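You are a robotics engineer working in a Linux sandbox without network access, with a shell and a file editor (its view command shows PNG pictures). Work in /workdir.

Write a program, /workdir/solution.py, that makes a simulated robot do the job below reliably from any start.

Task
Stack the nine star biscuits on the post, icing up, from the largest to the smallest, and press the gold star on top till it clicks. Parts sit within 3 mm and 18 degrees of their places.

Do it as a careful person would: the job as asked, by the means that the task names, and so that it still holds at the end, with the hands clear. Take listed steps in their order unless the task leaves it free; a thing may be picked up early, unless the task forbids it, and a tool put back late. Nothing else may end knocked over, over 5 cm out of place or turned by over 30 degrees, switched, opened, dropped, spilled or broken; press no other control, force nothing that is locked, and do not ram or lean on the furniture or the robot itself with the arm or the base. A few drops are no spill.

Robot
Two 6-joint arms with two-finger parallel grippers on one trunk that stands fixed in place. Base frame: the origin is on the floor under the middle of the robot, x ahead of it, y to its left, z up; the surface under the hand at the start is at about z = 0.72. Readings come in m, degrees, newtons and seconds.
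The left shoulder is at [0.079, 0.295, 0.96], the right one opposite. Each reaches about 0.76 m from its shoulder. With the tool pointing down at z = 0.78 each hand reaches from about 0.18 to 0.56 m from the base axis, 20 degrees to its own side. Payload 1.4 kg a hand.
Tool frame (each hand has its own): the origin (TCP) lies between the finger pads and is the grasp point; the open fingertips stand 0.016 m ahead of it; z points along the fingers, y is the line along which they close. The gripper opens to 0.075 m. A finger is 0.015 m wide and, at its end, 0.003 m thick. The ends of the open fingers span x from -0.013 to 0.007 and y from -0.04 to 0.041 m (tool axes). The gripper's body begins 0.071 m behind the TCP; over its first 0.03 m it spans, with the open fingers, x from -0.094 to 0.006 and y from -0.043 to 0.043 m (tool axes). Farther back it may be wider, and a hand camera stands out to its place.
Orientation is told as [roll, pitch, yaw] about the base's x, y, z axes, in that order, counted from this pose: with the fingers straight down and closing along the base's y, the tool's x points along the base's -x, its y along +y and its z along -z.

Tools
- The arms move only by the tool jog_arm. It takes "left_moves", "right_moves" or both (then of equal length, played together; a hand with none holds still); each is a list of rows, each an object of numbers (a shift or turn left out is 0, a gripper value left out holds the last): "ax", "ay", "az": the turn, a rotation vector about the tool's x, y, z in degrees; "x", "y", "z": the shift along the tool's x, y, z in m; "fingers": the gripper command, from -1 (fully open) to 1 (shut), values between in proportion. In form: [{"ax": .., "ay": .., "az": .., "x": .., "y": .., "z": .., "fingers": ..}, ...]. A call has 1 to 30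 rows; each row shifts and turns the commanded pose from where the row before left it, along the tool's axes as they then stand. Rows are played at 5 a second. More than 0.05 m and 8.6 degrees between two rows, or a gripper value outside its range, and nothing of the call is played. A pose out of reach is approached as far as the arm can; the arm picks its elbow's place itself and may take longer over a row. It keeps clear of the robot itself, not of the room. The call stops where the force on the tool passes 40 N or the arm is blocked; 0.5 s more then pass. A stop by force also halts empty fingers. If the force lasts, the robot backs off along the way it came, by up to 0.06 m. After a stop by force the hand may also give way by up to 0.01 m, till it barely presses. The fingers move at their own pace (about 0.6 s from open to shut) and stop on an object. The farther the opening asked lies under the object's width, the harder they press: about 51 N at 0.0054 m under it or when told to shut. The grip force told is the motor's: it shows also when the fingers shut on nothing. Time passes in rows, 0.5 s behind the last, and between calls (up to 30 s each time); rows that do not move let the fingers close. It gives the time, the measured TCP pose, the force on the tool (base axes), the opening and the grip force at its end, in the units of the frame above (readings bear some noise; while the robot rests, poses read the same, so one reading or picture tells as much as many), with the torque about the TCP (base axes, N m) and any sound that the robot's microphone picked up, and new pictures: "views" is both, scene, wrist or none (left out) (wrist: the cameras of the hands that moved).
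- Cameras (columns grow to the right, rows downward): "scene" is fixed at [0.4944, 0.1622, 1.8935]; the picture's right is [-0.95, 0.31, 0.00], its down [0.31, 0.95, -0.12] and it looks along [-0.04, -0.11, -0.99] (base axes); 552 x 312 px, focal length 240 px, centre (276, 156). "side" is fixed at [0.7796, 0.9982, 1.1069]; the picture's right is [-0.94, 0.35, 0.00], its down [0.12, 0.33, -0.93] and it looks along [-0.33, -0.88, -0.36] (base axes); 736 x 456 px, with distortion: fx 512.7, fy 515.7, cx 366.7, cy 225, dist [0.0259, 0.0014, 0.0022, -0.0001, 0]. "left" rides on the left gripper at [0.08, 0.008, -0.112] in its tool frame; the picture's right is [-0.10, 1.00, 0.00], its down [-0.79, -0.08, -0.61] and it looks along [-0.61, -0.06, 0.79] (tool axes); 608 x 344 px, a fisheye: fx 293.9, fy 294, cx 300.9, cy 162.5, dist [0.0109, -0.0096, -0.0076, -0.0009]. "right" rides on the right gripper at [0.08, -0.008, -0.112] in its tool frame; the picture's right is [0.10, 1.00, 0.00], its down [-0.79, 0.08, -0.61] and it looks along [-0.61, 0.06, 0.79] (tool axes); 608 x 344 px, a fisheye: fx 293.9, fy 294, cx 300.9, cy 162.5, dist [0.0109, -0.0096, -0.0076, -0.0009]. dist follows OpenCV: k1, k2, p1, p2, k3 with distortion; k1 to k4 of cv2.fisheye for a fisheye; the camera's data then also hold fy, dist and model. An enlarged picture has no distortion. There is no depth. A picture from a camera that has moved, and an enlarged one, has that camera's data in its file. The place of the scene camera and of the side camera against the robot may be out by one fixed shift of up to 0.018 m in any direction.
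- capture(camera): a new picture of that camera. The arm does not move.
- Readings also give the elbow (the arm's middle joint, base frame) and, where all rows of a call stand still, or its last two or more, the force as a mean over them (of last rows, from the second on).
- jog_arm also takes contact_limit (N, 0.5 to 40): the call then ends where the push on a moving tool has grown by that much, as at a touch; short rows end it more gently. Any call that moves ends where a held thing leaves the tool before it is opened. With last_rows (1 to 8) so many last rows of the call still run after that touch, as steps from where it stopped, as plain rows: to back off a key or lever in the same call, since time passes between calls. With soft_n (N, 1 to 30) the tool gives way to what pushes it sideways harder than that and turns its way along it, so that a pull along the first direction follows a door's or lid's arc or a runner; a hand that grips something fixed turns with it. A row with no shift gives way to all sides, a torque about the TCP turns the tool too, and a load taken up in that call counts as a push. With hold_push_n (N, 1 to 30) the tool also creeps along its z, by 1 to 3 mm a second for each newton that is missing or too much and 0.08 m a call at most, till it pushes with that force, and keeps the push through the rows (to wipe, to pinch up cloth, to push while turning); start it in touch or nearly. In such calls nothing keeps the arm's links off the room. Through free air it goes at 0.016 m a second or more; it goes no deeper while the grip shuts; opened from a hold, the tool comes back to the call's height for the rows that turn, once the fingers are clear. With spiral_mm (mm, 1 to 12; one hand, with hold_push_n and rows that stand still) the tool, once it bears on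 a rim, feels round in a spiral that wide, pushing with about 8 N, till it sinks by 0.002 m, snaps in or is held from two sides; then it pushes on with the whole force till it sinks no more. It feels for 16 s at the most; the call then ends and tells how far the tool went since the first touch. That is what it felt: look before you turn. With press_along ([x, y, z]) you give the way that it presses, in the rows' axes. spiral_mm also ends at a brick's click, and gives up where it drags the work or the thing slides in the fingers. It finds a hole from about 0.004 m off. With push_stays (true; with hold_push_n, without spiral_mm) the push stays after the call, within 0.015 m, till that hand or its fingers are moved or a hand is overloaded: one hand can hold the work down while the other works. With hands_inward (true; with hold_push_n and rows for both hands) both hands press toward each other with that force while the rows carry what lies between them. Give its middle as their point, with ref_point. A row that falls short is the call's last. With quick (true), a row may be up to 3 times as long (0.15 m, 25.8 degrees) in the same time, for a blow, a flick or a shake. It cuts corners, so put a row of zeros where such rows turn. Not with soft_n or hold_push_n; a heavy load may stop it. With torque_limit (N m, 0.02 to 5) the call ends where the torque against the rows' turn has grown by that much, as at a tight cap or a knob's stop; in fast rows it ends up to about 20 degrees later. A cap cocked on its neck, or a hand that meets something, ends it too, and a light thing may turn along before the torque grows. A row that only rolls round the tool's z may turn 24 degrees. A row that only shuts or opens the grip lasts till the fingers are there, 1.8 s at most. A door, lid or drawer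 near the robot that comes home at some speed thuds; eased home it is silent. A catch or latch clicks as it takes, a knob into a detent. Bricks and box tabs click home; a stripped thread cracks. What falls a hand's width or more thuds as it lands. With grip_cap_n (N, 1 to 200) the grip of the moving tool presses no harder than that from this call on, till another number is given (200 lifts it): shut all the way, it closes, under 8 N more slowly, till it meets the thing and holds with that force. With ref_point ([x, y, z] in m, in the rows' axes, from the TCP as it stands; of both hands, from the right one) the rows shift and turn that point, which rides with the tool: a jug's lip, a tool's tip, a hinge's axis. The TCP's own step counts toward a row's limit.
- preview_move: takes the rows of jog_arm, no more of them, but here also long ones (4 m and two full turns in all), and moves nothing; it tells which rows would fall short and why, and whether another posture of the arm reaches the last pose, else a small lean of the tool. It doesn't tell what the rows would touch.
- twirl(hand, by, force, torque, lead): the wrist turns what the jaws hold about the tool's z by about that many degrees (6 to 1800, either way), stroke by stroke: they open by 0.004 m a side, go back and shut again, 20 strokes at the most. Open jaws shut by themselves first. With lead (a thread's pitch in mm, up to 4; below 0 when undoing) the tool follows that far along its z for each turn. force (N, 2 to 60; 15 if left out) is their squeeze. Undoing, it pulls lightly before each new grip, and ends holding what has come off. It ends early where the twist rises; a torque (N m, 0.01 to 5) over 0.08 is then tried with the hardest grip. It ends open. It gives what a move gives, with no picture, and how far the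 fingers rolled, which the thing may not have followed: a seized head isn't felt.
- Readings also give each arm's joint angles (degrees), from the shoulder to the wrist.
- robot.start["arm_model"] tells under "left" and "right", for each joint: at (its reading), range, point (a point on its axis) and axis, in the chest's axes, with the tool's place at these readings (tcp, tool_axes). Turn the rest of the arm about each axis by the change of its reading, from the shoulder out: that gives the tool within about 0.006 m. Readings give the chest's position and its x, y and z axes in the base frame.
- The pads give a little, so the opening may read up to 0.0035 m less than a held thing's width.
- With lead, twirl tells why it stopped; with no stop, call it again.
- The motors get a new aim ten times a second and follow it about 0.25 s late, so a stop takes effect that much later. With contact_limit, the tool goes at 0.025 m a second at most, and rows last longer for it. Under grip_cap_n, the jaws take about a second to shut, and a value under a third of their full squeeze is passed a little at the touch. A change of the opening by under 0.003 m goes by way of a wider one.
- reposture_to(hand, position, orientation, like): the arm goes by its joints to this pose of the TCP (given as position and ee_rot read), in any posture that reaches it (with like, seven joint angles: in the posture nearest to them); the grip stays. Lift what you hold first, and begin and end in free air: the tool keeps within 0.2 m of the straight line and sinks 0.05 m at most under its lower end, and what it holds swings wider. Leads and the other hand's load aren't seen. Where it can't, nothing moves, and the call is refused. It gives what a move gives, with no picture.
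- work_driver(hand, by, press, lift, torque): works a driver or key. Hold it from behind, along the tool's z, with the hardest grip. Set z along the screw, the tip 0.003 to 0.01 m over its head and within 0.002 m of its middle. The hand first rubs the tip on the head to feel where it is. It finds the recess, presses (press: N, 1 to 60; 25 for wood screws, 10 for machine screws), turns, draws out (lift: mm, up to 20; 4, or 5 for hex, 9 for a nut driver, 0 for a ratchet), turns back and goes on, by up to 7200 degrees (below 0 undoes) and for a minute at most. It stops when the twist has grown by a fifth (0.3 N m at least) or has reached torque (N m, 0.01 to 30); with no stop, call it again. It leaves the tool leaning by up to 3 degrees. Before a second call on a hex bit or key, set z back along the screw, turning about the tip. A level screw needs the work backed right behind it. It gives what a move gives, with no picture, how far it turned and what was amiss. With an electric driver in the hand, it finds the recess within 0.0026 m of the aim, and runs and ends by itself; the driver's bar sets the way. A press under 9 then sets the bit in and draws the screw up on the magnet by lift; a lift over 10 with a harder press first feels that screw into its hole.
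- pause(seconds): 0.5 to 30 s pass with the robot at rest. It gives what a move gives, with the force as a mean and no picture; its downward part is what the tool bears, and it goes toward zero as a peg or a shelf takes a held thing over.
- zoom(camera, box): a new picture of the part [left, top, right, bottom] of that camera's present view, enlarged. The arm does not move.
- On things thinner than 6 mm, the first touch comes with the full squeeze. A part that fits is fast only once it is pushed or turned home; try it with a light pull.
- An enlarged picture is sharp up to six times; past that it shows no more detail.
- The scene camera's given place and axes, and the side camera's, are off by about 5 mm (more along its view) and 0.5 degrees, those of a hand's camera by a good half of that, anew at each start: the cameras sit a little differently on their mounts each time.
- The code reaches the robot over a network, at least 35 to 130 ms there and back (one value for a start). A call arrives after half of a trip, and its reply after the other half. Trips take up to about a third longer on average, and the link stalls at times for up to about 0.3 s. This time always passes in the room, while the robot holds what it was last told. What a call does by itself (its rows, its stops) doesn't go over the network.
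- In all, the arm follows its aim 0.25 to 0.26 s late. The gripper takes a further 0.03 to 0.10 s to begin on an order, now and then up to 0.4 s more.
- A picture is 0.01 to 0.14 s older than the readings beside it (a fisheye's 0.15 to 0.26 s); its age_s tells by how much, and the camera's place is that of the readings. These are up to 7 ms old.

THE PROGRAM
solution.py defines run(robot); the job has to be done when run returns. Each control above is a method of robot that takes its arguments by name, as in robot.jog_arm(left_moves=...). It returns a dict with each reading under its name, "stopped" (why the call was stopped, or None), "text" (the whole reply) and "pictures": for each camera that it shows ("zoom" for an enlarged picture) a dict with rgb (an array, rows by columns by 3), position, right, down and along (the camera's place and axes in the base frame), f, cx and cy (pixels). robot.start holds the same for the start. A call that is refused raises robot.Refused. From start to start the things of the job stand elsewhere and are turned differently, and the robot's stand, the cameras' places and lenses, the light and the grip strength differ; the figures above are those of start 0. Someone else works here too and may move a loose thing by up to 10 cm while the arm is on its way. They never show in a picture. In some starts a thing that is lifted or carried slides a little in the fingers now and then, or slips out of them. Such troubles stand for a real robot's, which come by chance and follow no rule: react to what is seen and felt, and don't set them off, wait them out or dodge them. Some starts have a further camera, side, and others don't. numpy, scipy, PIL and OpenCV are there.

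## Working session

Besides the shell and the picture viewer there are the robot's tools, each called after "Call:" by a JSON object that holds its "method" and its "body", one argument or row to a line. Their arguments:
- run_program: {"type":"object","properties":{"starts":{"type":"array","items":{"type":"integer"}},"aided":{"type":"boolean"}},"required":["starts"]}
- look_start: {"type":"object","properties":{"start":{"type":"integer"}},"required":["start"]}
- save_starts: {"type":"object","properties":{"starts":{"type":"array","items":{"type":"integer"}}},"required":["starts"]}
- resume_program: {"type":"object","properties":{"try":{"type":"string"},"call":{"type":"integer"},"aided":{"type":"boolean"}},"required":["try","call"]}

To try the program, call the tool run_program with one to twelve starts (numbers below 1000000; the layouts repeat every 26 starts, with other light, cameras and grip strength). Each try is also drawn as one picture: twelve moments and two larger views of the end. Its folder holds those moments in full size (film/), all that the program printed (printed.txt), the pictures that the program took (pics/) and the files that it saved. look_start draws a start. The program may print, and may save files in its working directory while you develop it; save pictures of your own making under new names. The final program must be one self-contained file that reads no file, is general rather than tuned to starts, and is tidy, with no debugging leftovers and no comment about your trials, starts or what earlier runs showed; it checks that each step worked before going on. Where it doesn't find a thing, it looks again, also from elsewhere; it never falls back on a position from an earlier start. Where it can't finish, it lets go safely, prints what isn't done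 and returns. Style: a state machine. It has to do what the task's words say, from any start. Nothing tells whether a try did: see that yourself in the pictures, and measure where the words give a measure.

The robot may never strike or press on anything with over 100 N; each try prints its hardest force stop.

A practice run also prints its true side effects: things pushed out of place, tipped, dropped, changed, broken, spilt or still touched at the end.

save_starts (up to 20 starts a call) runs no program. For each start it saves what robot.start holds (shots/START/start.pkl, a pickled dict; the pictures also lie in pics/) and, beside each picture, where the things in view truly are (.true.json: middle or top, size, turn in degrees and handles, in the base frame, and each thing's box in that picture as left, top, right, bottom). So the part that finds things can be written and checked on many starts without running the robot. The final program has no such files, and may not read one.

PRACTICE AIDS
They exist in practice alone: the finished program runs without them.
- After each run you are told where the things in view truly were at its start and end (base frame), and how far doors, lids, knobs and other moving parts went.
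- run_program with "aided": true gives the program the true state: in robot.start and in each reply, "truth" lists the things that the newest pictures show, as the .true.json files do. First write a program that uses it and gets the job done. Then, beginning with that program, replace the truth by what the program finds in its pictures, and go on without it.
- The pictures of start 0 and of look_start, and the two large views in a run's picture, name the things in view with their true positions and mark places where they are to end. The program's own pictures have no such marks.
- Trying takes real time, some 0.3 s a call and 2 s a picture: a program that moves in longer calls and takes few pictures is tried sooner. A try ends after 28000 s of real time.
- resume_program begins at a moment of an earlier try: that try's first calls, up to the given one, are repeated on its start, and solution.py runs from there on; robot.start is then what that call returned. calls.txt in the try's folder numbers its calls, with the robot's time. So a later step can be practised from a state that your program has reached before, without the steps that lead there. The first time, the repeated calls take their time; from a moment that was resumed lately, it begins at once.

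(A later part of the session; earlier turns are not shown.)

```bash
cd /workdir; cat src/h_job.py
```

```text
# ---------------------------------------------------------------- the job

TRIES = 22      # at each part
LOSSES = 3      # a part that leaves the fingers so often is caught on something, which more tugs would drag along


class Job:
    """The state machine: each state does one step, checks it and gives the next state."""

    def __init__(self, robot):
        self.robot, self.table = robot, Table()
        self.arms = [Arm(robot, side) for side in ("left", "right")]
        self.way = Way(self.arms[0], 0.0, 0.0)
        self.part = None        # the part that is due, as the table lists it
        self.held = None        # its pose in the tool's frame while it is held
        self.origin = None      # the way it was taken and the hand's pose then
        self.released = False   # it was let go on the post and has yet to be seen there
        self.tries, self.pulls, self.losses = 0, 0, 0

    @property
    def arm(self):
        return self.way.arm

    @property
    def at_star(self):
        return self.table.count == COUNT

    @property
    def name(self):
        return "the gold star" if self.at_star else f"biscuit {self.table.count + 1}"

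    def run(self):
        state = self.prepare
        while state:
            try:
                state = state()
            except (Trouble, self.robot.Refused) as trouble:
                print(f"{state.__name__}: {trouble}")
                self.tries += 1
                if state in (self.give_up, self.leave):
                    state = self.leave if state == self.give_up else None
                else:
                    state = self.recover if self.tries < TRIES else self.give_up

    def take(self, way):
        """Gives the table to the arm of a way."""
        if way is None:
            raise Trouble(f"{self.name} is out of reach")
        for arm in self.arms:
            if arm is not way.arm:
                arm.park()
        self.way = way

    # Finding one's way

    def prepare(self):
        """Measures where each hand's camera sits."""
        for arm in self.arms:
            arm.set_opening(FULL_OPENING)
            for reach, lean in ((0.5, 55), (0.42, 30), (0.56, 62)):
                arm.travel(hand_pose(np.array([reach, 0.3 * arm.sign, 0.95]), 0, lean))
                if arm.calibrate():
                    break
            arm.park()
        return self.survey

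    def survey(self):
        """Looks at the table from overhead, with the arms out of the way."""
        for arm in self.arms:
            arm.park()
        self.table.survey(self.robot)
        return self.inspect if self.table.stand else self.search

    def search(self):
        """Looks over the table with the hands' cameras for what the overhead camera does not show."""
        table = self.table
        for arm, (azimuth, reach) in itertools.product(self.arms, ((-35, 0.3), (0, 0.24), (30, 0.26), (10, 0.46), (-22, 0.48))):
            self.take(Way(arm, azimuth * arm.sign, 0))
            place = arm.chain.shoulder * (1, 1, 0) + reach * heading(self.way.azimuth)
            arm.set_opening(0.0)
            arm.travel(hand_pose(place + UP * 0.95, self.way.azimuth, 0))
            table.take_missing(arm.look(place + 0.12 * heading(self.way.azimuth) + UP * TABLE, 0.3))
            if table.stand and table.next_part():
                return self.inspect
        self.tries += 3
        raise Trouble(f"{self.name if table.stand else 'the stand'} is nowhere to be seen")

    def lookout(self):
        """The hand's pose from which its camera sees the top of the stack and the post."""
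        azimuth, lean = self.way.azimuth, self.way.lean
        camera = (hand_pose(np.zeros(3), 0, lean) @ self.arm.mount).p
        height = POST_TOP + (0.055 if self.at_star else 0.04)
        radius = tip_radius(max(self.table.count - 1, 0))
        away = (height + camera[2] - stack_top(self.table.count)) * np.tan(np.radians(min(lean + 7, 68))) + 0.8 * radius
        back = np.clip(away + camera[0], 0.04, 0.16)
        return hand_pose(self.table.stand.p + UP * height - back * heading(azimuth), azimuth, lean)

    def look_at_stand(self):
        return self.arm.look(self.table.stand(UP * 0.1), 0.15)

    def see_post_yaw(self):
        arm, table = self.arm, self.table
        view = arm.look(table.stand(UP * 0.03), 0.03)
        yaw = post_yaw(view, table.stand, arm.fingers_in(view))
        if yaw is not None:
            table.stand = Pose.flat(table.stand.p, yaw)

    def inspect(self):
        """Looks at the stand from near by, and counts whether a biscuit that was let go lies on it."""
        table = self.table
        arm = min(self.arms, key=lambda arm: arm.distance(table.stand))
        self.take(Way(arm, arm.bearing(table.stand) + (0, 25, -25)[self.tries // 2 % 3], 30))
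        arm.travel(self.lookout())
        view = self.look_at_stand()
        counts = [table.count] + [table.count + 1] * (self.released and not self.at_star)
        fits = {count: fit_stand(view, count, table.stand, 0.05, arm.fingers_in(view)) for count in counts}
        count = max(counts, key=lambda count: sum(fits[count].shares) if fits[count] else 0)
        if fits[count] is None:
            table.stand = table.stand if table.count else None
            raise Trouble("the stand is not where it was seen")
        table.stand = arm.level_by(fits[count].pose)
        if count > table.count:
            self.count_in()
        if table.count == 0:
            self.see_post_yaw()
        return self.verify if self.released and self.at_star and table.star() is None else self.choose

    def choose(self):
        """Turns to the next part."""
        table = self.table
        self.part, self.tries = table.next_part(), self.tries + 1
        if self.tries > TRIES:
            return self.give_up
        if self.part is None:
            return self.search if table.fresh else self.survey
        table.fresh = False
        way = None if self.at_star else way_to_biscuit(table, self.part, self.arms, self.arm)
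        self.take(way or way_to_look(table, self.part, self.arms))
        self.part.pose.p[2] = self.arm.floor + (0.0 if self.at_star else THICK)
        return self.approach if way else self.scout

    def scout(self):
        """Looks from near by at a part for which the overhead camera shows no way."""
        self.arm.travel(overlooking(self.part.pose, self.way))
        if self.at_star:
            self.arm.set_opening(STAR_OPENING)
            self.see_star(0.04, range(0, 180, 30))
            return self.approach_star
        self.see_biscuit(0.04)
        way = way_to_biscuit(self.table, self.part, [self.arm], self.arm)
        self.way = way or self.way
        return self.approach if way else self.pull

    # The biscuits

    def see_biscuit(self, reach, identify=False):
        rank = self.table.count
        view = self.arm.look(self.part.pose.p, tip_radius(rank) + reach + 0.005)
        seen = find_biscuit(view, rank, self.part.pose, reach, self.arm.fingers_in(view))
        if seen is None or (identify and rank_of(view, rank, seen, self.arm.fingers_in(view)) != rank):
            raise Trouble(f"{self.name} is not where it was seen")
        self.part.pose = self.arm.level_by(seen, THICK)

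    def approach(self):
        """Stops above the biscuit, makes sure of it and settles how to take it."""
        arm, expected = self.arm, self.part.pose
        arm.travel(before(in_hole(expected, self.way), self.way))
        self.see_biscuit(0.04, identify=True)
        way = way_to_biscuit(self.table, self.part, [arm], arm, self.way.azimuth)
        if way is None or self.tries >= TRIES:
            return self.choose
        settled = abs(way.azimuth - self.way.azimuth) <= 25 and apart(expected, self.part.pose) < 0.03
        self.way, self.tries = way, self.tries + (not settled)
        return self.pick if settled else self.approach

    def pull(self):
        """Hooks a far biscuit's hole with a fingertip and draws it nearer; each further pull slants more and bears down harder."""
        arm = self.arm
        self.take(way := way_to_hook(self.table, self.part, arm))
        arm.set_opening(0.0)
        arm.travel(before(hooked(self.part.pose, way), way, 0.02, 0.055))
        self.see_biscuit(0.02)
        self.take(way := way_to_hook(self.table, self.part, arm))
        arm.reach(before(hooked(self.part.pose, way), way, 0.0, 0.022), 0.06, 0.003, 3)
        self.see_biscuit(0.01)
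        hook, shift = hooked(self.part.pose, way), pull_for(self.table, self.part, way, min(25 * self.pulls, 45))
        arm.reach(hook, 0.03, 0.0012, 5)
        self.pulls += 1
        pressing = arm.aim.shifted(-UP * min(0.008 * self.pulls, 0.024))
        arm.follow([pressing] + arm.line(pressing, pressing.shifted(shift), 0.025))
        arm.relax()
        self.part.pose = self.part.pose.shifted(shift / 2)
        arm.reach(before(arm.pose, way, 0.005, 0.055), 0.08, 0.01, 2)
        self.see_biscuit(0.03)
        if way_to_biscuit(self.table, self.part, self.arms, arm) or self.pulls > 6:
            return self.choose
        return self.pull

    def pick(self):
        """Puts the shut fingertips in the hole, which spares the brittle points, and spreads them by steps while they centre."""
        arm, way = self.arm, self.way
        slant = max(0, way.lean - 42)       # flatter fingers need a stretched arm, and they ride up the hole's near rim
        arm.set_opening(0.0)
        for rise in (0.03, 0.019) if slant else (0.016,):
            arm.reach(before(in_hole(self.part.pose, way), way, 0.0, rise), 0.05 if slant else 0.1, 0.003, 1)
            self.see_biscuit(0.01)
        grip = in_hole(self.part.pose, way)
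        arm.reach(before(grip, way, -0.0003 * slant, 0.0), 0.03, 0.0009, 5)
        if slant:
            arm.follow([arm.aim.shifted(-UP * 0.0012 * slant)])
        arm.set_opening(0.0032, 0.0064, HOLE_SPREAD)
        if not self.holding():
            self.let_go()
            raise Trouble(f"the fingertips missed the hole of {self.name}")
        self.held = grip.inverse() @ Pose.flat(self.part.pose.p - UP * 0.001, way.azimuth + hole_turn(self.table.count))
        self.origin, self.released = (way, grip), False
        arm.slide(before(arm.pose, way, 0.005, 0.025), 0.06, 0)
        return self.carry

    def holding(self):
        """Whether the fingers' opening is that of the grip on the part."""
        return 0.003 < self.arm.opening < 0.011 if self.at_star else 0.004 < self.arm.opening < HOLE_SPREAD - 0.0018

    def let_go(self):
        self.held = None
        self.arm.set_opening(STAR_OPENING if self.at_star else 0.002)

    def hand_for(self, height):
        """The hand's pose that holds the part level on the post's axis, a biscuit with its hole turned to suit."""
        yaw = (hand_pose(np.zeros(3), self.way.azimuth, self.way.lean, self.way.roll) @ self.held).yaw
        if not self.at_star:
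            yaw += wrap((self.table.stand @ seat(self.table.count)).yaw - yaw, 60)
        return Pose.flat(self.table.stand.p + UP * height, yaw) @ self.held.inverse()

    def see_held(self, view):
        """Finds how the part sits in the hand now; gives the outlines of both."""
        arm, rank = self.arm, self.table.count
        if not self.holding():
            raise Trouble(f"{self.name} slipped from the fingers")
        fingers, guess = arm.fingers_in(view), arm.pose @ self.held
        seen = find_star(view, guess, 0.0, fingers, turn_sway=0.3) if self.at_star else find_held_biscuit(view, rank, guess, fingers)
        if seen is not None:
            self.held = arm.pose.inverse() @ seen
        return fingers + hulls_of(view, arm.pose @ self.held, STAR_SHAPE if self.at_star else biscuit_shape(rank))

    def carry(self):
        """Brings the part to where the hand's camera sees it together with the stand."""
        arm, table, expected = self.arm, self.table, self.table.stand
        _, self.way = way_to_pin(table, self.way) if self.at_star else way_to_post(table, arm, self.way.lean)
        arm.travel(self.lookout(), 0.16)
        view = self.look_at_stand()
        stand = find_stand(view, table.count, table.stand, 0.05, self.see_held(view))
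        if stand is None:
            raise Trouble("the stand is not where it was seen")
        table.stand = arm.level_by(stand)
        if apart(table.stand, expected) > 0.035 and self.tries < TRIES:
            self.tries += 1
            return self.carry
        return self.crown if self.at_star else self.thread

    def thread(self):
        """Lowers the hole over the pin and lets the biscuit slide down the post."""
        arm, table = self.arm, self.table
        arm.slide(self.hand_for(POST_TOP + THICK + 0.01 + 0.6 * tip_radius(table.count)), rest=2)
        view = arm.look(table.stand(UP * (POST_TOP + 0.015)), 0.065)
        stand = find_pin(view, table.count, table.stand, self.see_held(view))
        if stand is None:
            raise Trouble("the pin is not under the biscuit")
        table.stand = Pose.flat(stand(UP * POST_TOP) - UP * POST_TOP, table.stand.yaw)
        for _ in range(4):
            arm.reach(self.hand_for(POST_TOP + THICK + 0.003), 0.06, 0.001, 4)
            view = arm.look(table.stand(UP * (POST_TOP - 0.005)), 0.06)
            aside = post_aside(view, table.count, table.stand, self.see_held(view))
            if aside is None:
                raise Trouble("the post is not under the biscuit")
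            table.stand = table.stand.shifted(aside)
            if apart(arm.pose @ self.held, table.stand) < 0.0018:
                break
        if arm.reach(self.hand_for(POST_TOP + 0.0055), 0.025, 0.0012, 5) > 0.003 or not self.holding():
            raise Trouble("the hole did not go over the pin")
        self.let_go()
        self.released = True
        return self.check

    def check(self):
        """Makes sure that the biscuit lies on the stack."""
        arm, table = self.arm, self.table
        arm.travel(self.lookout())
        view = self.look_at_stand()
        stand = find_stand(view, table.count + 1, table.stand, 0.015, arm.fingers_in(view))
        stand = stand and arm.level_by(stand)
        if stand is None or abs(stand.p[2] - table.stand.p[2]) > 0.006 or abs(wrap(stand.yaw - table.stand.yaw, 60)) > 24:
            raise Trouble(f"{self.name} does not lie on the stack")
        table.stand = stand
        self.count_in()
        return self.choose

    def count_in(self):
        table = self.table
        table.count, table.biscuits = table.count + 1, [patch for patch in table.biscuits if patch is not self.part]
        table.shunned, self.released, self.tries, self.pulls, self.losses = [], False, 0, 0, 0

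    # The gold star

    def see_star(self, reach, turns=(0,)):
        view = self.arm.look(self.part.pose(UP * 0.022), 0.03 + reach)
        seen = find_star(view, self.part.pose, reach, self.arm.fingers_in(view), turns)
        if seen is None or seen.tilt > 15:
            raise Trouble("the gold star does not stand where it was seen")
        self.part.pose = self.arm.level_by(seen)

    def approach_star(self):
        self.take(way := way_to_star(self.table, self.part, self.arms, self.arm))
        self.arm.travel(before(on_star(self.part.pose, way), way, 0.03, 0.04))
        self.arm.set_opening(STAR_OPENING)
        self.see_star(0.03)
        return self.pick_star

    def pick_star(self):
        """Takes the gold star by the flat sides of its plate."""
        arm, way = self.arm, self.way
        arm.reach(before(on_star(self.part.pose, way), way, 0.005, 0.008), 0.08, 0.003, 1)
        self.see_star(0.01, (0, -10, 10))
        if arm.reach(on_star(self.part.pose, way), 0.04, 0.001, 8) > 0.004:
            raise Trouble("the fingers did not get to the gold star")
        hand = arm.pose
        arm.set_opening(0.012)
        arm.set_opening(0.0)
        if not self.holding():
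            self.let_go()
            raise Trouble("the fingers did not take the gold star flat")
        self.held, self.origin, self.released = between_pads(self.part.pose, hand), (way, hand), False
        arm.slide(before(arm.pose, way, 0.01, 0.03), 0.06, 0)
        return self.carry

    def crown(self):
        """Brings the gold star's socket right over the pin."""
        arm, table = self.arm, self.table
        arm.slide(self.hand_for(POST_TOP + 0.025), rest=2)
        for _ in range(6):
            view = arm.look(table.stand(UP * POST_TOP), 0.045)
            hidden = self.see_held(view)
            stand = find_stand(view, COUNT, table.stand, 0.01, hidden) or find_pin(view, COUNT, table.stand, hidden)
            if stand is None:
                raise Trouble("the pin is not under the gold star")
            table.stand = arm.level_by(stand @ Pose(UP * POST_TOP), POST_TOP) @ Pose(-UP * POST_TOP)
            off = (arm.pose @ self.held).p - table.stand(UP * (POST_TOP + 0.005))
            if length(off[:2]) < 0.001 and abs(off[2]) < 0.004:
                break
            arm.reach(self.hand_for(POST_TOP + 0.005), 0.04, 0.0006, 4, self.held.p)
        return self.press

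    def press(self):
        """Presses the gold star down in small steps till it clicks."""
        arm, table = self.arm, self.table
        arm.heard, lag = "", arm.aim.p[2] - arm.reading.p[2]
        while not any(sound in arm.heard for sound in ("snap", "click")):
            height = (arm.pose @ self.held).p[2] - table.stand.p[2]
            pressed = lag - (arm.aim.p[2] - arm.reading.p[2])
            if pressed > (0.025 if height > POST_TOP - 0.004 else 0.06) or height < STAR_SEAT - 0.012 or not self.holding():
                raise Trouble("the gold star did not click")
            if arm.slide(self.hand_for(height - 0.003), 0.03):
                raise Trouble("the gold star did not go over the pin")
        arm.slide(self.hand_for(STAR_SEAT - 0.003), 0.03)
        arm.relax()
        self.let_go()
        self.released = True
        arm.slide(before(arm.pose, self.way, 0.03, 0.03), 0.06, 0)
        return self.verify

    def verify(self):
        """Makes sure that the gold star stands on the post by itself."""
        arm, table = self.arm, self.table
        self.way = self.way._replace(lean=min(self.way.lean, 45))
        arm.travel(self.lookout())
        view = arm.look(table.stand(UP * POST_TOP), 0.05)
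        seated = Pose.flat(table.stand(UP * STAR_SEAT), self.way.azimuth)
        star = find_star(view, seated, 0.01, arm.fingers_in(view), range(0, 180, 30))
        if star is None or star.tilt > 12 or apart(star, seated) > 0.012 or abs(star.p[2] - seated.p[2]) > 0.007:
            raise Trouble("the gold star does not show on the post")
        print("The nine biscuits are stacked and the gold star has clicked.")
        return self.leave

    # Setbacks and the end

    def back_off(self):
        """Lifts the hand straight up, with the part if it still holds it and else with nothing."""
        arm = self.arm
        if not arm.parked:
            arm.relax()
            if self.held and not self.holding():
                self.losses += 1
                self.let_go()
            if arm.pose.p[2] < TRAVEL_HEIGHT - 0.01:
                arm.slide(arm.pose.shifted(UP * 0.03), 0.05)

    def recover(self):
        self.table.shunned.append(self.way)
        self.back_off()
        if self.losses >= LOSSES:
            return self.give_up
        return self.relocate if self.held else self.survey

    def relocate(self):
        """Holds the part aside, over the table, while the overhead camera finds the stand again."""
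        arm, table = self.arm, self.table
        arm.travel(hand_pose(np.array([0.44, 0.45 * arm.sign, 0.94]), 22 * arm.sign, self.way.lean), 0.16)
        table.survey(self.robot, parts=False)
        return self.carry

    def give_up(self):
        """Says what is left to do and puts back what the hand holds."""
        stacked = self.table.count
        print(f"Not done: {stacked} of {COUNT} biscuits are stacked, and the gold star was not seen clicked on the post.")
        self.back_off()
        if self.held:
            self.way, hand = self.origin
            self.arm.travel(before(hand, self.way, 0.0, 0.04), 0.16)
            self.arm.reach(hand.shifted(UP * 0.001), 0.03, 0.002, 4)
            self.let_go()
        return self.leave

    def leave(self):
        for arm in self.arms:
            arm.park()


def run(robot):
    Job(robot).run()
```

```bash
cd /workdir; for d in runs/051_*; do echo == $d; cat $d/stress.txt; done; for d in runs/049_*; do echo == $d; cat $d/stress.txt; done
```

```text
== runs/051_start2
52 0.723 -20 {'d': array([ 3.1, -0. ,  4.2]), 'lag': array([ -4.9,  -0.4, -15.7]), 'o': 9.8} None
52 0.723 20 {'d': array([3.9, 1.3, 4.6]), 'lag': array([ -6.6,  -3.5, -23.6]), 'o': 10.9} None
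52 0.722 0 {'d': array([ 1.7,  0.3, -0.1]), 'lag': array([-13.9,  -2. , -31.2]), 'o': 10.1} None
52 0.707 0 {'d': array([ 1.1, -0.5,  1.2]), 'lag': array([ -6.3,  -2.3, -14.8]), 'o': 6.7} 0.0067
52 0.715 0 {} None
48 0.712 0 {'d': array([1.1, 0. , 0.2]), 'lag': array([-2.7, -0.2, -3.7]), 'o': 6.4} 0.0064
52 0.708 0 {'d': array([2.2, 0.3, 2.3]), 'lag': array([ -5.3,  -0.1, -11.8]), 'o': 6.7} 0.0067
== runs/051_start28
52 0.717 -20 {} None
52 0.723 -10 {'d': array([ 2.9, -0.7, -0.2]), 'lag': array([ -4.1,   2.2, -11.3]), 'o': 6.6} 0.0066
52 0.71 0 {'d': array([ 2.2, -0.2,  2.4]), 'lag': array([ -3.7,   2.3, -10.3]), 'o': 6.6} 0.0066
52 0.716 0 {'d': array([ 3.6, -0.4,  2.6]), 'lag': array([ -6. ,   2.1, -16.3]), 'o': 6.2} 0.0066
52 0.71 0 {'d': array([ 3.8, -0.2,  1.7]), 'lag': array([-3. ,  1.4, -9.8]), 'o': 6.6} 0.0066
52 0.711 0 {'d': array([ 3.3, -0.6,  2.3]), 'lag': array([ -6.9,   3.2, -17.8]), 'o': 6.2} 0.0066
52 0.707 0 {'d': array([ 2.7, -0.1,  2.1]), 'lag': array([ -6.8,   0.4, -13.8]), 'o': 6.2} 0.0062
== runs/051_start36
52 0.683 -20 {'d': array([ 4.1, -1. ,  6.7]), 'lag': array([ -7.9,   3.6, -17.1]), 'o': 11.0} None
52 0.684 20 {'d': array([-1.2,  0.6, -2.2]), 'lag': array([ -5.7,   3.5, -17.1]), 'o': 10.0} None
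48 0.681 20 {'d': array([7.1, 0.2, 7.1]), 'lag': array([ -3.3,  -1. , -10.4]), 'o': 11.0} None
52 0.683 -20 {'d': array([ 5.6, -1.2,  6.5]), 'lag': array([ -5.9,   2.8, -17.3]), 'o': 11.0} None
52 0.69 -20 {'d': array([ 2.8, -0.7,  2.7]), 'lag': array([ -6.9,   2.8, -14.9]), 'o': 6.7} 0.0067
52 0.686 -10 {'d': array([ 2.5, -0.7,  2.2]), 'lag': array([ -6.3,   2.3, -18.1]), 'o': 6.5} 0.0065
52 0.684 -10 {'d': array([3. , 0.3, 2.5]), 'lag': array([ -5.3,   2.7, -16.2]), 'o': 6.5} 0.0065
== runs/051_start54
52 0.713 0 {'d': array([ 2. , -0.2,  2. ]), 'lag': array([ -4.5,   2.1, -20.3]), 'o': 6.5} 0.0065
52 0.715 0 {} None
52 0.716 0 {'d': array([ 3.4, -0.3,  3.8]), 'lag': array([  0.7,   1.4, -12.8]), 'o': 7.3} 0.0073
52 0.706 0 {'d': array([ 4. , -0.4,  2.8]), 'lag': array([ -2.2,   1. , -13.2]), 'o': 6.5} 0.0065
52 0.719 -10 {'d': array([ 1.3, -0.3,  0.1]), 'lag': array([ -2.3,  -1.3, -16.4]), 'o': 6.8} 0.007
52 0.709 0 {'d': array([ 3.2, -0.2,  3.8]), 'lag': array([-1.9,  0.7, -9.1]), 'o': 7.5} 0.0075
52 0.713 0 {'d': array([ 3.1, -0.1,  1.5]), 'lag': array([ -4.2,  -0.2, -13.4]), 'o': 6.5} 0.0065
== runs/049_start2
52 0.72 {'d': array([ 2.9, -0.3,  2.2]), 'lag': array([-2.2,  2. , -6. ]), 'o': 6.2} 0.0062
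52 0.713 {'d': array([ 1. , -0.3,  1.5]), 'lag': array([-2.1, -1.7, -5.3]), 'o': 7.6} 0.0101
52 0.71 {'d': array([ 2.4, -0.7,  4.4]), 'lag': array([-1.1, -0.4, -1.5]), 'o': 10.9} None
52 0.715 {'d': array([2.1, 0.3, 2.2]), 'lag': array([-1.2, -2.5, -1.4]), 'o': 6.4} 0.0067
52 0.723 {'d': array([4.8, 0.4, 5.6]), 'lag': array([-1.8, -1.7, -2.5]), 'o': 10.9} None
52 0.71 {'d': array([0.9, 0.3, 0.4]), 'lag': array([-3.7,  2. , -5.8]), 'o': 6.7} 0.0067
52 0.709 {'d': array([ 0.5, -0.3,  0.9]), 'lag': array([-2.8,  0.4, -2.6]), 'o': 7.0} 0.0076
52 0.707 {'d': array([0.4, 0.3, 1.1]), 'lag': array([-3.7, -0.7, -4.1]), 'o': 6.7} 0.0067
== runs/049_start28
52 0.717 {'d': array([ 4.7, -0.7,  5.2]), 'lag': array([ 0.2,  2.1, -3.1]), 'o': 10.5} None
52 0.712 {'d': array([-0.5,  0.7,  3.1]), 'lag': array([-2.6,  2.6, -3.2]), 'o': 7.0} 0.007
52 0.712 {'d': array([0.3, 0. , 0.3]), 'lag': array([-3. ,  2.4, -7.2]), 'o': 6.2} 0.0066
52 0.718 {'d': array([0.3, 0.7, 3.5]), 'lag': array([-0. ,  1.6, -0.6]), 'o': 6.6} 0.0066
52 0.712 {'d': array([0.9, 0.2, 1.2]), 'lag': array([ 0.4,  1.7, -2.8]), 'o': 6.6} 0.0066
52 0.717 {'d': array([1. , 0.1, 1.7]), 'lag': array([-1.9,  2. , -5.3]), 'o': 6.6} 0.0066
52 0.713 {'d': array([ 0.7, -0.5,  1.2]), 'lag': array([ 0.8, -0.3, -1.2]), 'o': 6.2} 0.0066
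52 0.715 {'d': array([ 0. , -0.5,  1.7]), 'lag': array([-0.2,  0.6, -3.7]), 'o': 6.6} 0.0066
== runs/049_start36
52 0.685 {'d': array([ 3.5, -1.2,  5.6]), 'lag': array([-6. ,  4.3, -9.7]), 'o': 11.0} None
48 0.682 {'d': array([2.1, 0.2, 3.4]), 'lag': array([-4.8, -0.6, -5.4]), 'o': 7.0} 0.007
48 0.681 {'d': array([ 0.2, -0.4,  1.7]), 'lag': array([-5.6, -1.5, -3.9]), 'o': 6.5} 0.0065
52 0.682 {'d': array([ 3.4, -1. ,  6.3]), 'lag': array([-3.2, -0.7, -4.4]), 'o': 10.5} None
52 0.688 {'d': array([ 3. , -0.3,  6.4]), 'lag': array([-3.5,  0.1, -2.1]), 'o': 10.5} None
52 0.691 {'d': array([ 2.1, -0.2,  7. ]), 'lag': array([-3.9,  1.7, -4.8]), 'o': 11.0} None
48 0.677 {'d': array([3.6, 1. , 2.8]), 'lag': array([ 2.6,  2.2, -2.1]), 'o': 6.7} 0.0067
48 0.679 {'d': array([1.9, 0. , 1.8]), 'lag': array([ 2.2, -0.7, -1.7]), 'o': 6.5} 0.0065
== runs/049_start54
52 0.722 {'d': array([1.6, 0.1, 5. ]), 'lag': array([-1.8,  0.8,  0.4]), 'o': 9.9} None
52 0.723 {'d': array([-0.4,  0.4,  0. ]), 'lag': array([-3.1,  0.5, -2.9]), 'o': 9.9} None
52 0.716 {'d': array([1.6, 0.4, 1.5]), 'lag': array([ -1.5,   0.6, -12.4]), 'o': 6.5} 0.0068
52 0.717 {'d': array([0.7, 0.3, 5.8]), 'lag': array([-2.6,  3.4, -8.6]), 'o': 9.9} None
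48 0.711 {'d': array([ 0.6, -0.1,  1.9]), 'lag': array([ -8.4,   2.1, -19.3]), 'o': 6.5} 0.0065
52 0.707 {'d': array([0.6, 0.5, 1. ]), 'lag': array([ -5.5,   1.9, -16. ]), 'o': 6.5} 0.0065
52 0.708 {'d': array([ 0.1, -0.4,  0. ]), 'lag': array([ -2.8,   1.2, -14. ]), 'o': 6.5} 0.0065
52 0.71 {'d': array([ 0.5, -0. ,  0.6]), 'lag': array([ -2.6,   1.3, -13.3]), 'o': 6.5} 0.0065
== runs/049_start67
48 0.703 {'d': array([2.9, 0.4, 4. ]), 'lag': array([-2.9, -1.2, -3.6]), 'o': 7.0} 0.0071
48 0.706 {'d': array([ 0. , -0.1,  0.7]), 'lag': array([-4.4, -2.7, -5.5]), 'o': 6.2} 0.0064
48 0.702 {'d': array([-0.3,  0.1,  0.3]), 'lag': array([-3.6, -0.8, -4.2]), 'o': 6.4} 0.0064
48 0.697 {'d': array([0.9, 0.1, 3.9]), 'lag': array([-2.4, -2. , -0.7]), 'o': 7.2} 0.0073
48 0.7 {'d': array([-0.5,  0.1,  1.2]), 'lag': array([-4.2, -1.4, -4.4]), 'o': 6.5} 0.0065
48 0.698 {'d': array([ 0.9,  0.4, -1. ]), 'lag': array([-2.3, -0.3, -3.5]), 'o': 6.5} 0.0066
48 0.696 {'d': array([2. , 0.6, 2.2]), 'lag': array([-4.1, -0.9, -2.5]), 'o': 6.2} 0.0064
48 0.696 {'d': array([ 2.3, -0. ,  3.6]), 'lag': array([-3.6, -1.9, -2.5]), 'o': 7.2} 0.0072
```

```bash
cd /workdir; cat src/g_grips.py; cat dev/x6.py; cat dev/wrap.py
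```

```text
# ---------------------------------------------------------------- ways to take a part

HOLE_DEPTH, HOLE_SPREAD = 0.005, 0.0105
HOOK_DEPTH, EASY_REACH = 0.002, 0.675
STAR_OPENING = 0.045

# The hand comes along an azimuth and leans forward. For a far part it also rolls, which lifts its
# camera off the table, and stops short of the part's middle.
Way = namedtuple("Way", "arm azimuth lean roll short", defaults=(0.0, 0.0))


def in_hole(biscuit, way):
    """The hand with its shut fingertips in a biscuit's hole."""
    twice = np.radians(2 * way.lean)
    back, down = 0.0012 + HOLE_DEPTH * np.cos(twice), HOLE_DEPTH * np.sin(twice)
    return hand_pose(biscuit.p - back * heading(way.azimuth) - down * UP, way.azimuth, way.lean)


def hooked(biscuit, way):
    """The rolled hand with the lowest corner of its shut fingertips in a biscuit's hole."""
    pose = hand_pose(biscuit.p - way.short * heading(way.azimuth) - HOOK_DEPTH * UP, way.azimuth, way.lean, way.roll)
    return pose.shifted(pose.rot[:, 1] * np.sign(pose.rot[2, 1]) * FINGERTIP_SPREAD)


def on_star(star, way):
    """The hand with its pads at the gold star's plate, clear of the socket."""
    rot = hand_pose(np.zeros(3), way.azimuth, way.lean, way.roll).rot
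    along = heading(way.azimuth + wrap(star.yaw - way.azimuth, 180))
    return Pose(star.p + UP * (0.033 + 0.05 * way.short) - way.short * along - rot @ PAD, rot)


def between_pads(star, hand):
    """The gold star's pose in the tool's frame once the closing fingers have turned it flat."""
    star = hand.inverse() @ star
    across = np.array([0.0, np.sign(star.rot[1, 1]), 0.0])
    flat = Pose(PAD, aligning(star.rot[:, 1], across)) @ star.shifted(-PAD)
    return Pose(flat.p * (1, 0, 1), flat.rot)


def overlooking(part, way):
    return before(hand_pose(part.p, way.azimuth, way.lean), way, way.short, 0.075)


def before(pose, way, back=0.02, rise=0.05):
    """Where the hand stops to look before it goes on to a pose."""
    return pose.shifted(UP * rise - back * heading(way.azimuth))


def cheapest(offers, cost_of):
    """Of (cost, way) pairs, the way that costs least with a further cost added; None if none will do."""
    least, best = np.inf, None
    for cost, way in sorted(offers, key=lambda offer: offer[0]):
        if cost < least and (cost := cost + cost_of(way)) < least:
            least, best = cost, way
    return best


def way_to_post(table, arm, lean):
    """The cost and the way of bringing a biscuit to the post along one of the post's corners."""
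    stand = table.stand
    nearest = stand.yaw + 60 * np.floor((arm.bearing(stand) - stand.yaw) / 60)
    ways = [Way(arm, azimuth, lean) for azimuth in (nearest, nearest + 60)]
    costs = [table.cost(arm, [in_hole(Pose(stand(UP * (POST_TOP + z))), way) for z in (0.06, 0.025)], stand.p[2]) for way in ways]
    return min(costs), ways[int(np.argmin(costs))]


def way_to_pin(table, way):
    """The cost and the way of bringing the gold star, held as in a way, to the pin."""
    stand, offers = table.stand, []
    for aside in (0, -20, 20):
        turned = way._replace(azimuth=way.arm.bearing(stand) + aside)
        poses = [on_star(Pose.flat(stand(UP * z), turned.azimuth), turned) for z in (STAR_SEAT, POST_TOP + 0.02)]
        offers.append((table.cost(way.arm, poses, stand.p[2]) + abs(aside) / 40, turned))
    return min(offers, key=lambda offer: offer[0])


def way_to_look(table, part, arms):
    """The best way to look at a part from above."""
    offers = [(((lean - 36) / 15) ** 2 + abs(aside) / 100 + 5 * back, Way(arm, arm.bearing(part.pose) + aside, lean, short=back))
              for arm, lean, aside, back in itertools.product(arms, (36, 46, 54), (0, -35, 35), (0.03, 0.06, 0.09))]
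    return cheapest(offers, lambda way: table.cost(way.arm, [overlooking(part.pose, way)], TABLE))


def way_to_biscuit(table, part, arms, busy, azimuth=None):
    """The best way to take the next biscuit by its hole, along one of the hole's corners and rather near an azimuth."""
    biscuit, offers = part.pose, []
    corner = biscuit.yaw + hole_turn(table.count)
    for arm, lean in itertools.product(arms, (30, 36, 42, 48, 52)):
        if arm.distance(biscuit) < 0.72:
            fixed = way_to_post(table, arm, lean)[0] + ((lean - 41) / 10) ** 2 + 0.3 * (arm is not busy)
            nearest = arm.bearing(biscuit) + wrap(corner - arm.bearing(biscuit), 60)
            for askew, sixth in itertools.product((0, -10, 10, -20, 20), (0, -1, 1)):
                way = Way(arm, nearest + 60 * sixth + askew, lean)
                offers.append((fixed + (askew / 14) ** 2 + 2 * (azimuth is not None and abs(way.azimuth - azimuth) > 25), way))
    return cheapest(offers, lambda way: table.cost(
        way.arm, [in_hole(biscuit, way), before(in_hole(biscuit, way), way)], biscuit.p[2] - THICK, part))


def way_to_hook(table, part, arm):
    """The best way to hook a far biscuit's hole: the steeper the finger's underside, the better it holds."""
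    biscuit = part.pose
    choices = itertools.product(range(50, 67, 2), (-30, 30, -45, 45, -60, 60, -72, 72), (0.003, 0.005), (0, -15, 15))
    offers = [((lean + 17 * np.sin(np.radians(abs(roll)))) / 2 + 200 * short + abs(aside) / 30,
               Way(arm, arm.bearing(biscuit) + aside, lean, roll, short)) for lean, roll, short, aside in choices]

    def cost_of(way):
        hook = hooked(biscuit, way)
        poses = [hook, before(hook, way, 0.0, 0.025), before(hook, way, 0.03, 0.0)]
        return table.cost(arm, poses, biscuit.p[2] - THICK, part)
    return cheapest(offers, cost_of)


def pull_for(table, part, way, slant):
    """The shift that draws a hooked biscuit nearer, slanting to the side that has more room."""
    def room(shift):
        others = [patch.pose for patch in table.biscuits + table.bare if patch is not part] + [table.stand]
        return min(0.12, *(apart(part.pose.shifted(shift), other) for other in others)) - 0.1 * way.arm.distance(part.pose.shifted(shift))
    distance = np.clip(way.arm.distance(part.pose) - EASY_REACH, 0.02, 0.035)
    return max((-distance * heading(way.azimuth + side * slant) for side in (1, -1)), key=room)


def way_to_star(table, part, arms, busy):
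    """The best way to take the gold star by its flat sides; closing fingers turn it to suit them."""
    star, offers = part.pose, []
    for arm, lean in itertools.product(arms, (24, 32, 40, 48, 54, 58, 62, 66)):
        if arm.distance(star) < 0.78:
            fixed = way_to_pin(table, Way(arm, 0.0, lean))[0] + ((lean - 36) / 15) ** 2 + 0.3 * (arm is not busy)
            stretches = itertools.product((0, -30, 30, -45, 45), (0.0, 0.008, 0.014, 0.018, 0.022)) if lean > 50 else [(0, 0.0)]
            for (roll, short), aside in itertools.product(stretches, range(-30, 31, 10) if lean > 50 else range(-100, 101, 10)):
                way = Way(arm, arm.bearing(star) + aside, lean, roll, short)
                askew = np.degrees(np.arccos(min(1.0, abs(on_star(star, way).rot[:, 1] @ star.rot[:, 1]))))
                if askew < 65:
                    offers.append((fixed + (askew / 25) ** 2 + 200 * short + abs(roll) / 30, way))
    return cheapest(offers, lambda way: table.cost(
        way.arm, [on_star(star, way), before(on_star(star, way), way, 0.03, 0.04)], star.p[2], part))
def run(robot):
    J=Job(Counted(robot));J.prepare();J.survey();J.inspect()
    out=open('stress.txt','w',buffering=1);tot=[0,0,0]
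    allb=list(J.table.biscuits)
    J.part=max(allb,key=lambda p:min(a.distance(p.pose) for a in J.arms));J.table.next_part=lambda:J.part
    J.table.count=int(round(J.part.rank))
    s=J.choose;sp=Arm.set_opening;last={}
    def so(a,*st):
        len(st)>1 and cv2.imwrite(f'in_{tot[0]}.jpg',a.look(J.part.pose.p,0.02).rgb[...,::-1]);p0=a.pose.p;lag=a.aim.p-a.reading.p;sp(a,*st);fr=spin(-UP*J.way.azimuth)
        if len(st)>1: last.update(h=a.pose,d=np.round(fr@(a.pose.p-p0)*1000,1),lag=np.round(fr@lag*1000,1),o=round(a.opening*1000,1))
    Arm.set_opening=so
    try:
      for cyc in range(7):
        try:
            J.tries=0
            while s not in (J.pick,J.give_up): s=s()
            s=J.approach;arm,way=J.arm,J.way;tot[0]+=1;last.clear();o2=None
            J.pick();tot[1]+=1;arm.steady();tot[2]+=J.holding();o2=arm.opening
            arm.reach(last['h'].shifted(UP*0.001),0.03,0.003,1);J.let_go()
            arm.slide(arm.pose.shifted(UP*0.03),0.06)
        except Trouble as e:
            print('   trouble',e);J.back_off();s=J.choose
        last.pop('h',0);_print(J.way.lean,round(J.arm.distance(J.part.pose),3),round(wrap(J.way.azimuth-J.part.pose.yaw-hole_turn(J.table.count),60)),last,o2,file=out)
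    finally: pickle.dump((MOVES,{}),open('moves.pkl','wb'))
    print('result',tot)


# ---- development only
_log=open('log.txt','w',buffering=1);_print=print
def print(*a,**k):
    _print(*a,**k,file=_log)
    if not (str(a[0]).startswith(('  ','>')) or str(a[0])[0].isdigit()) or str(a[0]).startswith('   !!'): _print(f'{_T[0]:.0f}s',*a)
import pickle,functools,time as _time
np.set_printoptions(precision=1,suppress=True,linewidth=220)
LOG=[];_fit=fit;_fits=[];_T=[0.0]
def fit(*a,**k):
    r=_fit(*a,**k);_fits.append((a[1],r));return r
def _wrapfind(name):
    f=globals()[name]
    def g(view,*a,**k):
        _fits.clear();r0=r=f(view,*a,**k)
        if isinstance(r,Fit): r=r.pose
        parts,best=max(_fits,key=lambda x:x[1].shares[0]*x[1].points[0]*len(x[0])) if _fits else ([],Fit(Pose()))
        n=len(LOG);im=view.rgb[...,::-1].copy()
        for o,*_ in parts:
            for u in view.project(best.pose(o(view,best.pose)[0])): cv2.circle(im,(int(u[0]),int(u[1])),0,(255,0,255),-1)
        cv2.putText(im,f'{n} {name} {np.round(best.shares,2).tolist()} {"ok" if r is not None else "NONE"}',(3,im.shape[0]-8),0,0.6,(0,255,255),2)
        cv2.imwrite(f'ov_{n:03d}.jpg',im)
        enc=lambda x:('P',x.p,x.rot) if isinstance(x,Pose) else x
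        LOG.append(dict(name=name,png=cv2.imencode('.png',view.rgb)[1],pose=enc(view.pose),f=view.f,centre=view.centre,a=[enc(x) for x in a],k=k,r=enc(r)))
        pickle.dump(LOG[-1],open(f'look_{n:03d}.pkl','wb'))
        guess=[x for x in a if isinstance(x,Pose)][0]
        off=Pose(UP*POST_TOP) if name in('fit_stand','find_pin') else Pose()
        d=f'{((r@off).p-(guess@off).p)*1000} {turn_of(r.rot@guess.rot.T)}' if isinstance(r,Pose) else r*1000 if isinstance(r,np.ndarray) else r
        print(f'   [{n}] {name.split("_")[1]} {np.round(best.shares,2).tolist()} {int(best.points[0])} {d}')
        return r0
    globals()[name]=g
for _n in ('find_biscuit','find_held_biscuit','fit_stand','find_pin','post_yaw','post_aside','find_star'): _wrapfind(_n)
_note=Arm.note
def _n2(self,reply):
    _note(self,reply);_T[0]=reply.get('t',0);self.reply=reply
    if reply.get('heard') or reply.get('stopped'): print('   !!',reply.get('heard'),reply.get('stopped'))
Arm.note=_n2
_settle=Arm.reach
def _s2(self,goal,speed,within,tries,point=FINGERTIP):
    n=len(MOVES);r=_settle(self,goal,speed,within,tries,point)
    if within<0.002: print('   settle',len(MOVES)-n-1,f'{r*1000:.1f}',(goal(point)-self.pose(point))*1000,f'{self.pose.angle_to(goal):.1f}')
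    return r
Arm.reach=_s2
_cal=Arm.calibrate
def _c2(self):
    m=self.mount.p;r=_cal(self);print('   calibrate',self.side,r,(self.mount.p-m)*1000);return r
Arm.calibrate=_c2
def _wrapstate(name):
    f=getattr(Job,name)
    @functools.wraps(f)
    def g(self):
        if name not in('choose',): print(f'{_T[0]:.0f}s {name} k={self.table.count} {self.arm.side} az={self.way.azimuth:.0f} lean={self.way.lean} r{self.way.roll:.0f} s{self.way.short*1000:.0f} open={self.arm.opening*1000:.1f} calls={CALLS[0]}')
        r=f(self)
        if name=='survey': print('   stand',self.table.stand and self.table.stand.p*1000,'ranks',[float(round(p.rank,2)) for p in self.table.biscuits],'bare',[(round(p.area*1e6),round(p.glow,2),p.pose.p[:2].round(2).tolist()) for p in self.table.bare if p.area<0.007 and p.glow>0.2])
        return r
    setattr(Job,name,g)
for _n in [n for n in 'verify leave prepare scout crown admire relocate survey search inspect choose approach pull pick carry thread check free choose_star approach_star pick_star carry_star set_star press finish recover give_up put_back'.split() if hasattr(Job,n)]: _wrapstate(_n)
CALLS=[0]
class Counted:
    def __init__(s,r): s._r=r;s.start=r.start;s.Refused=r.Refused
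    def __getattr__(s,n):
        f=getattr(s._r,n)
        def g(**k):
            CALLS[0]+=1;return f(**k)
        return g
MOVES=[];_fo=Arm.follow
def _fo2(self,aims,rest=1):
    r=_fo(self,aims,rest);MOVES.append((self.side,_T[0],self.aim.p,self.aim.rot,self.reading.p,self.reading.rot,self.joints,self.reply[self.side+'_wrist_force'],rest,len(aims)));return r
Arm.follow=_fo2
def _trace(J,g):
    a=J.arm;print('     at',spin(-UP*J.way.azimuth)@(a.pose.p-g.p)*1000,'lag',spin(-UP*J.way.azimuth)@(a.aim.p-a.reading.p)*1000,'F',a.force,a.joints[1:4])
Job.trace=_trace
def run(robot):
    try: Job(Counted(robot)).run();print('end',_T[0],CALLS[0])
    finally: pickle.dump((MOVES,{k:v for k,v in robot.start.items() if k!='pictures'}),open('moves.pkl','wb'))
```

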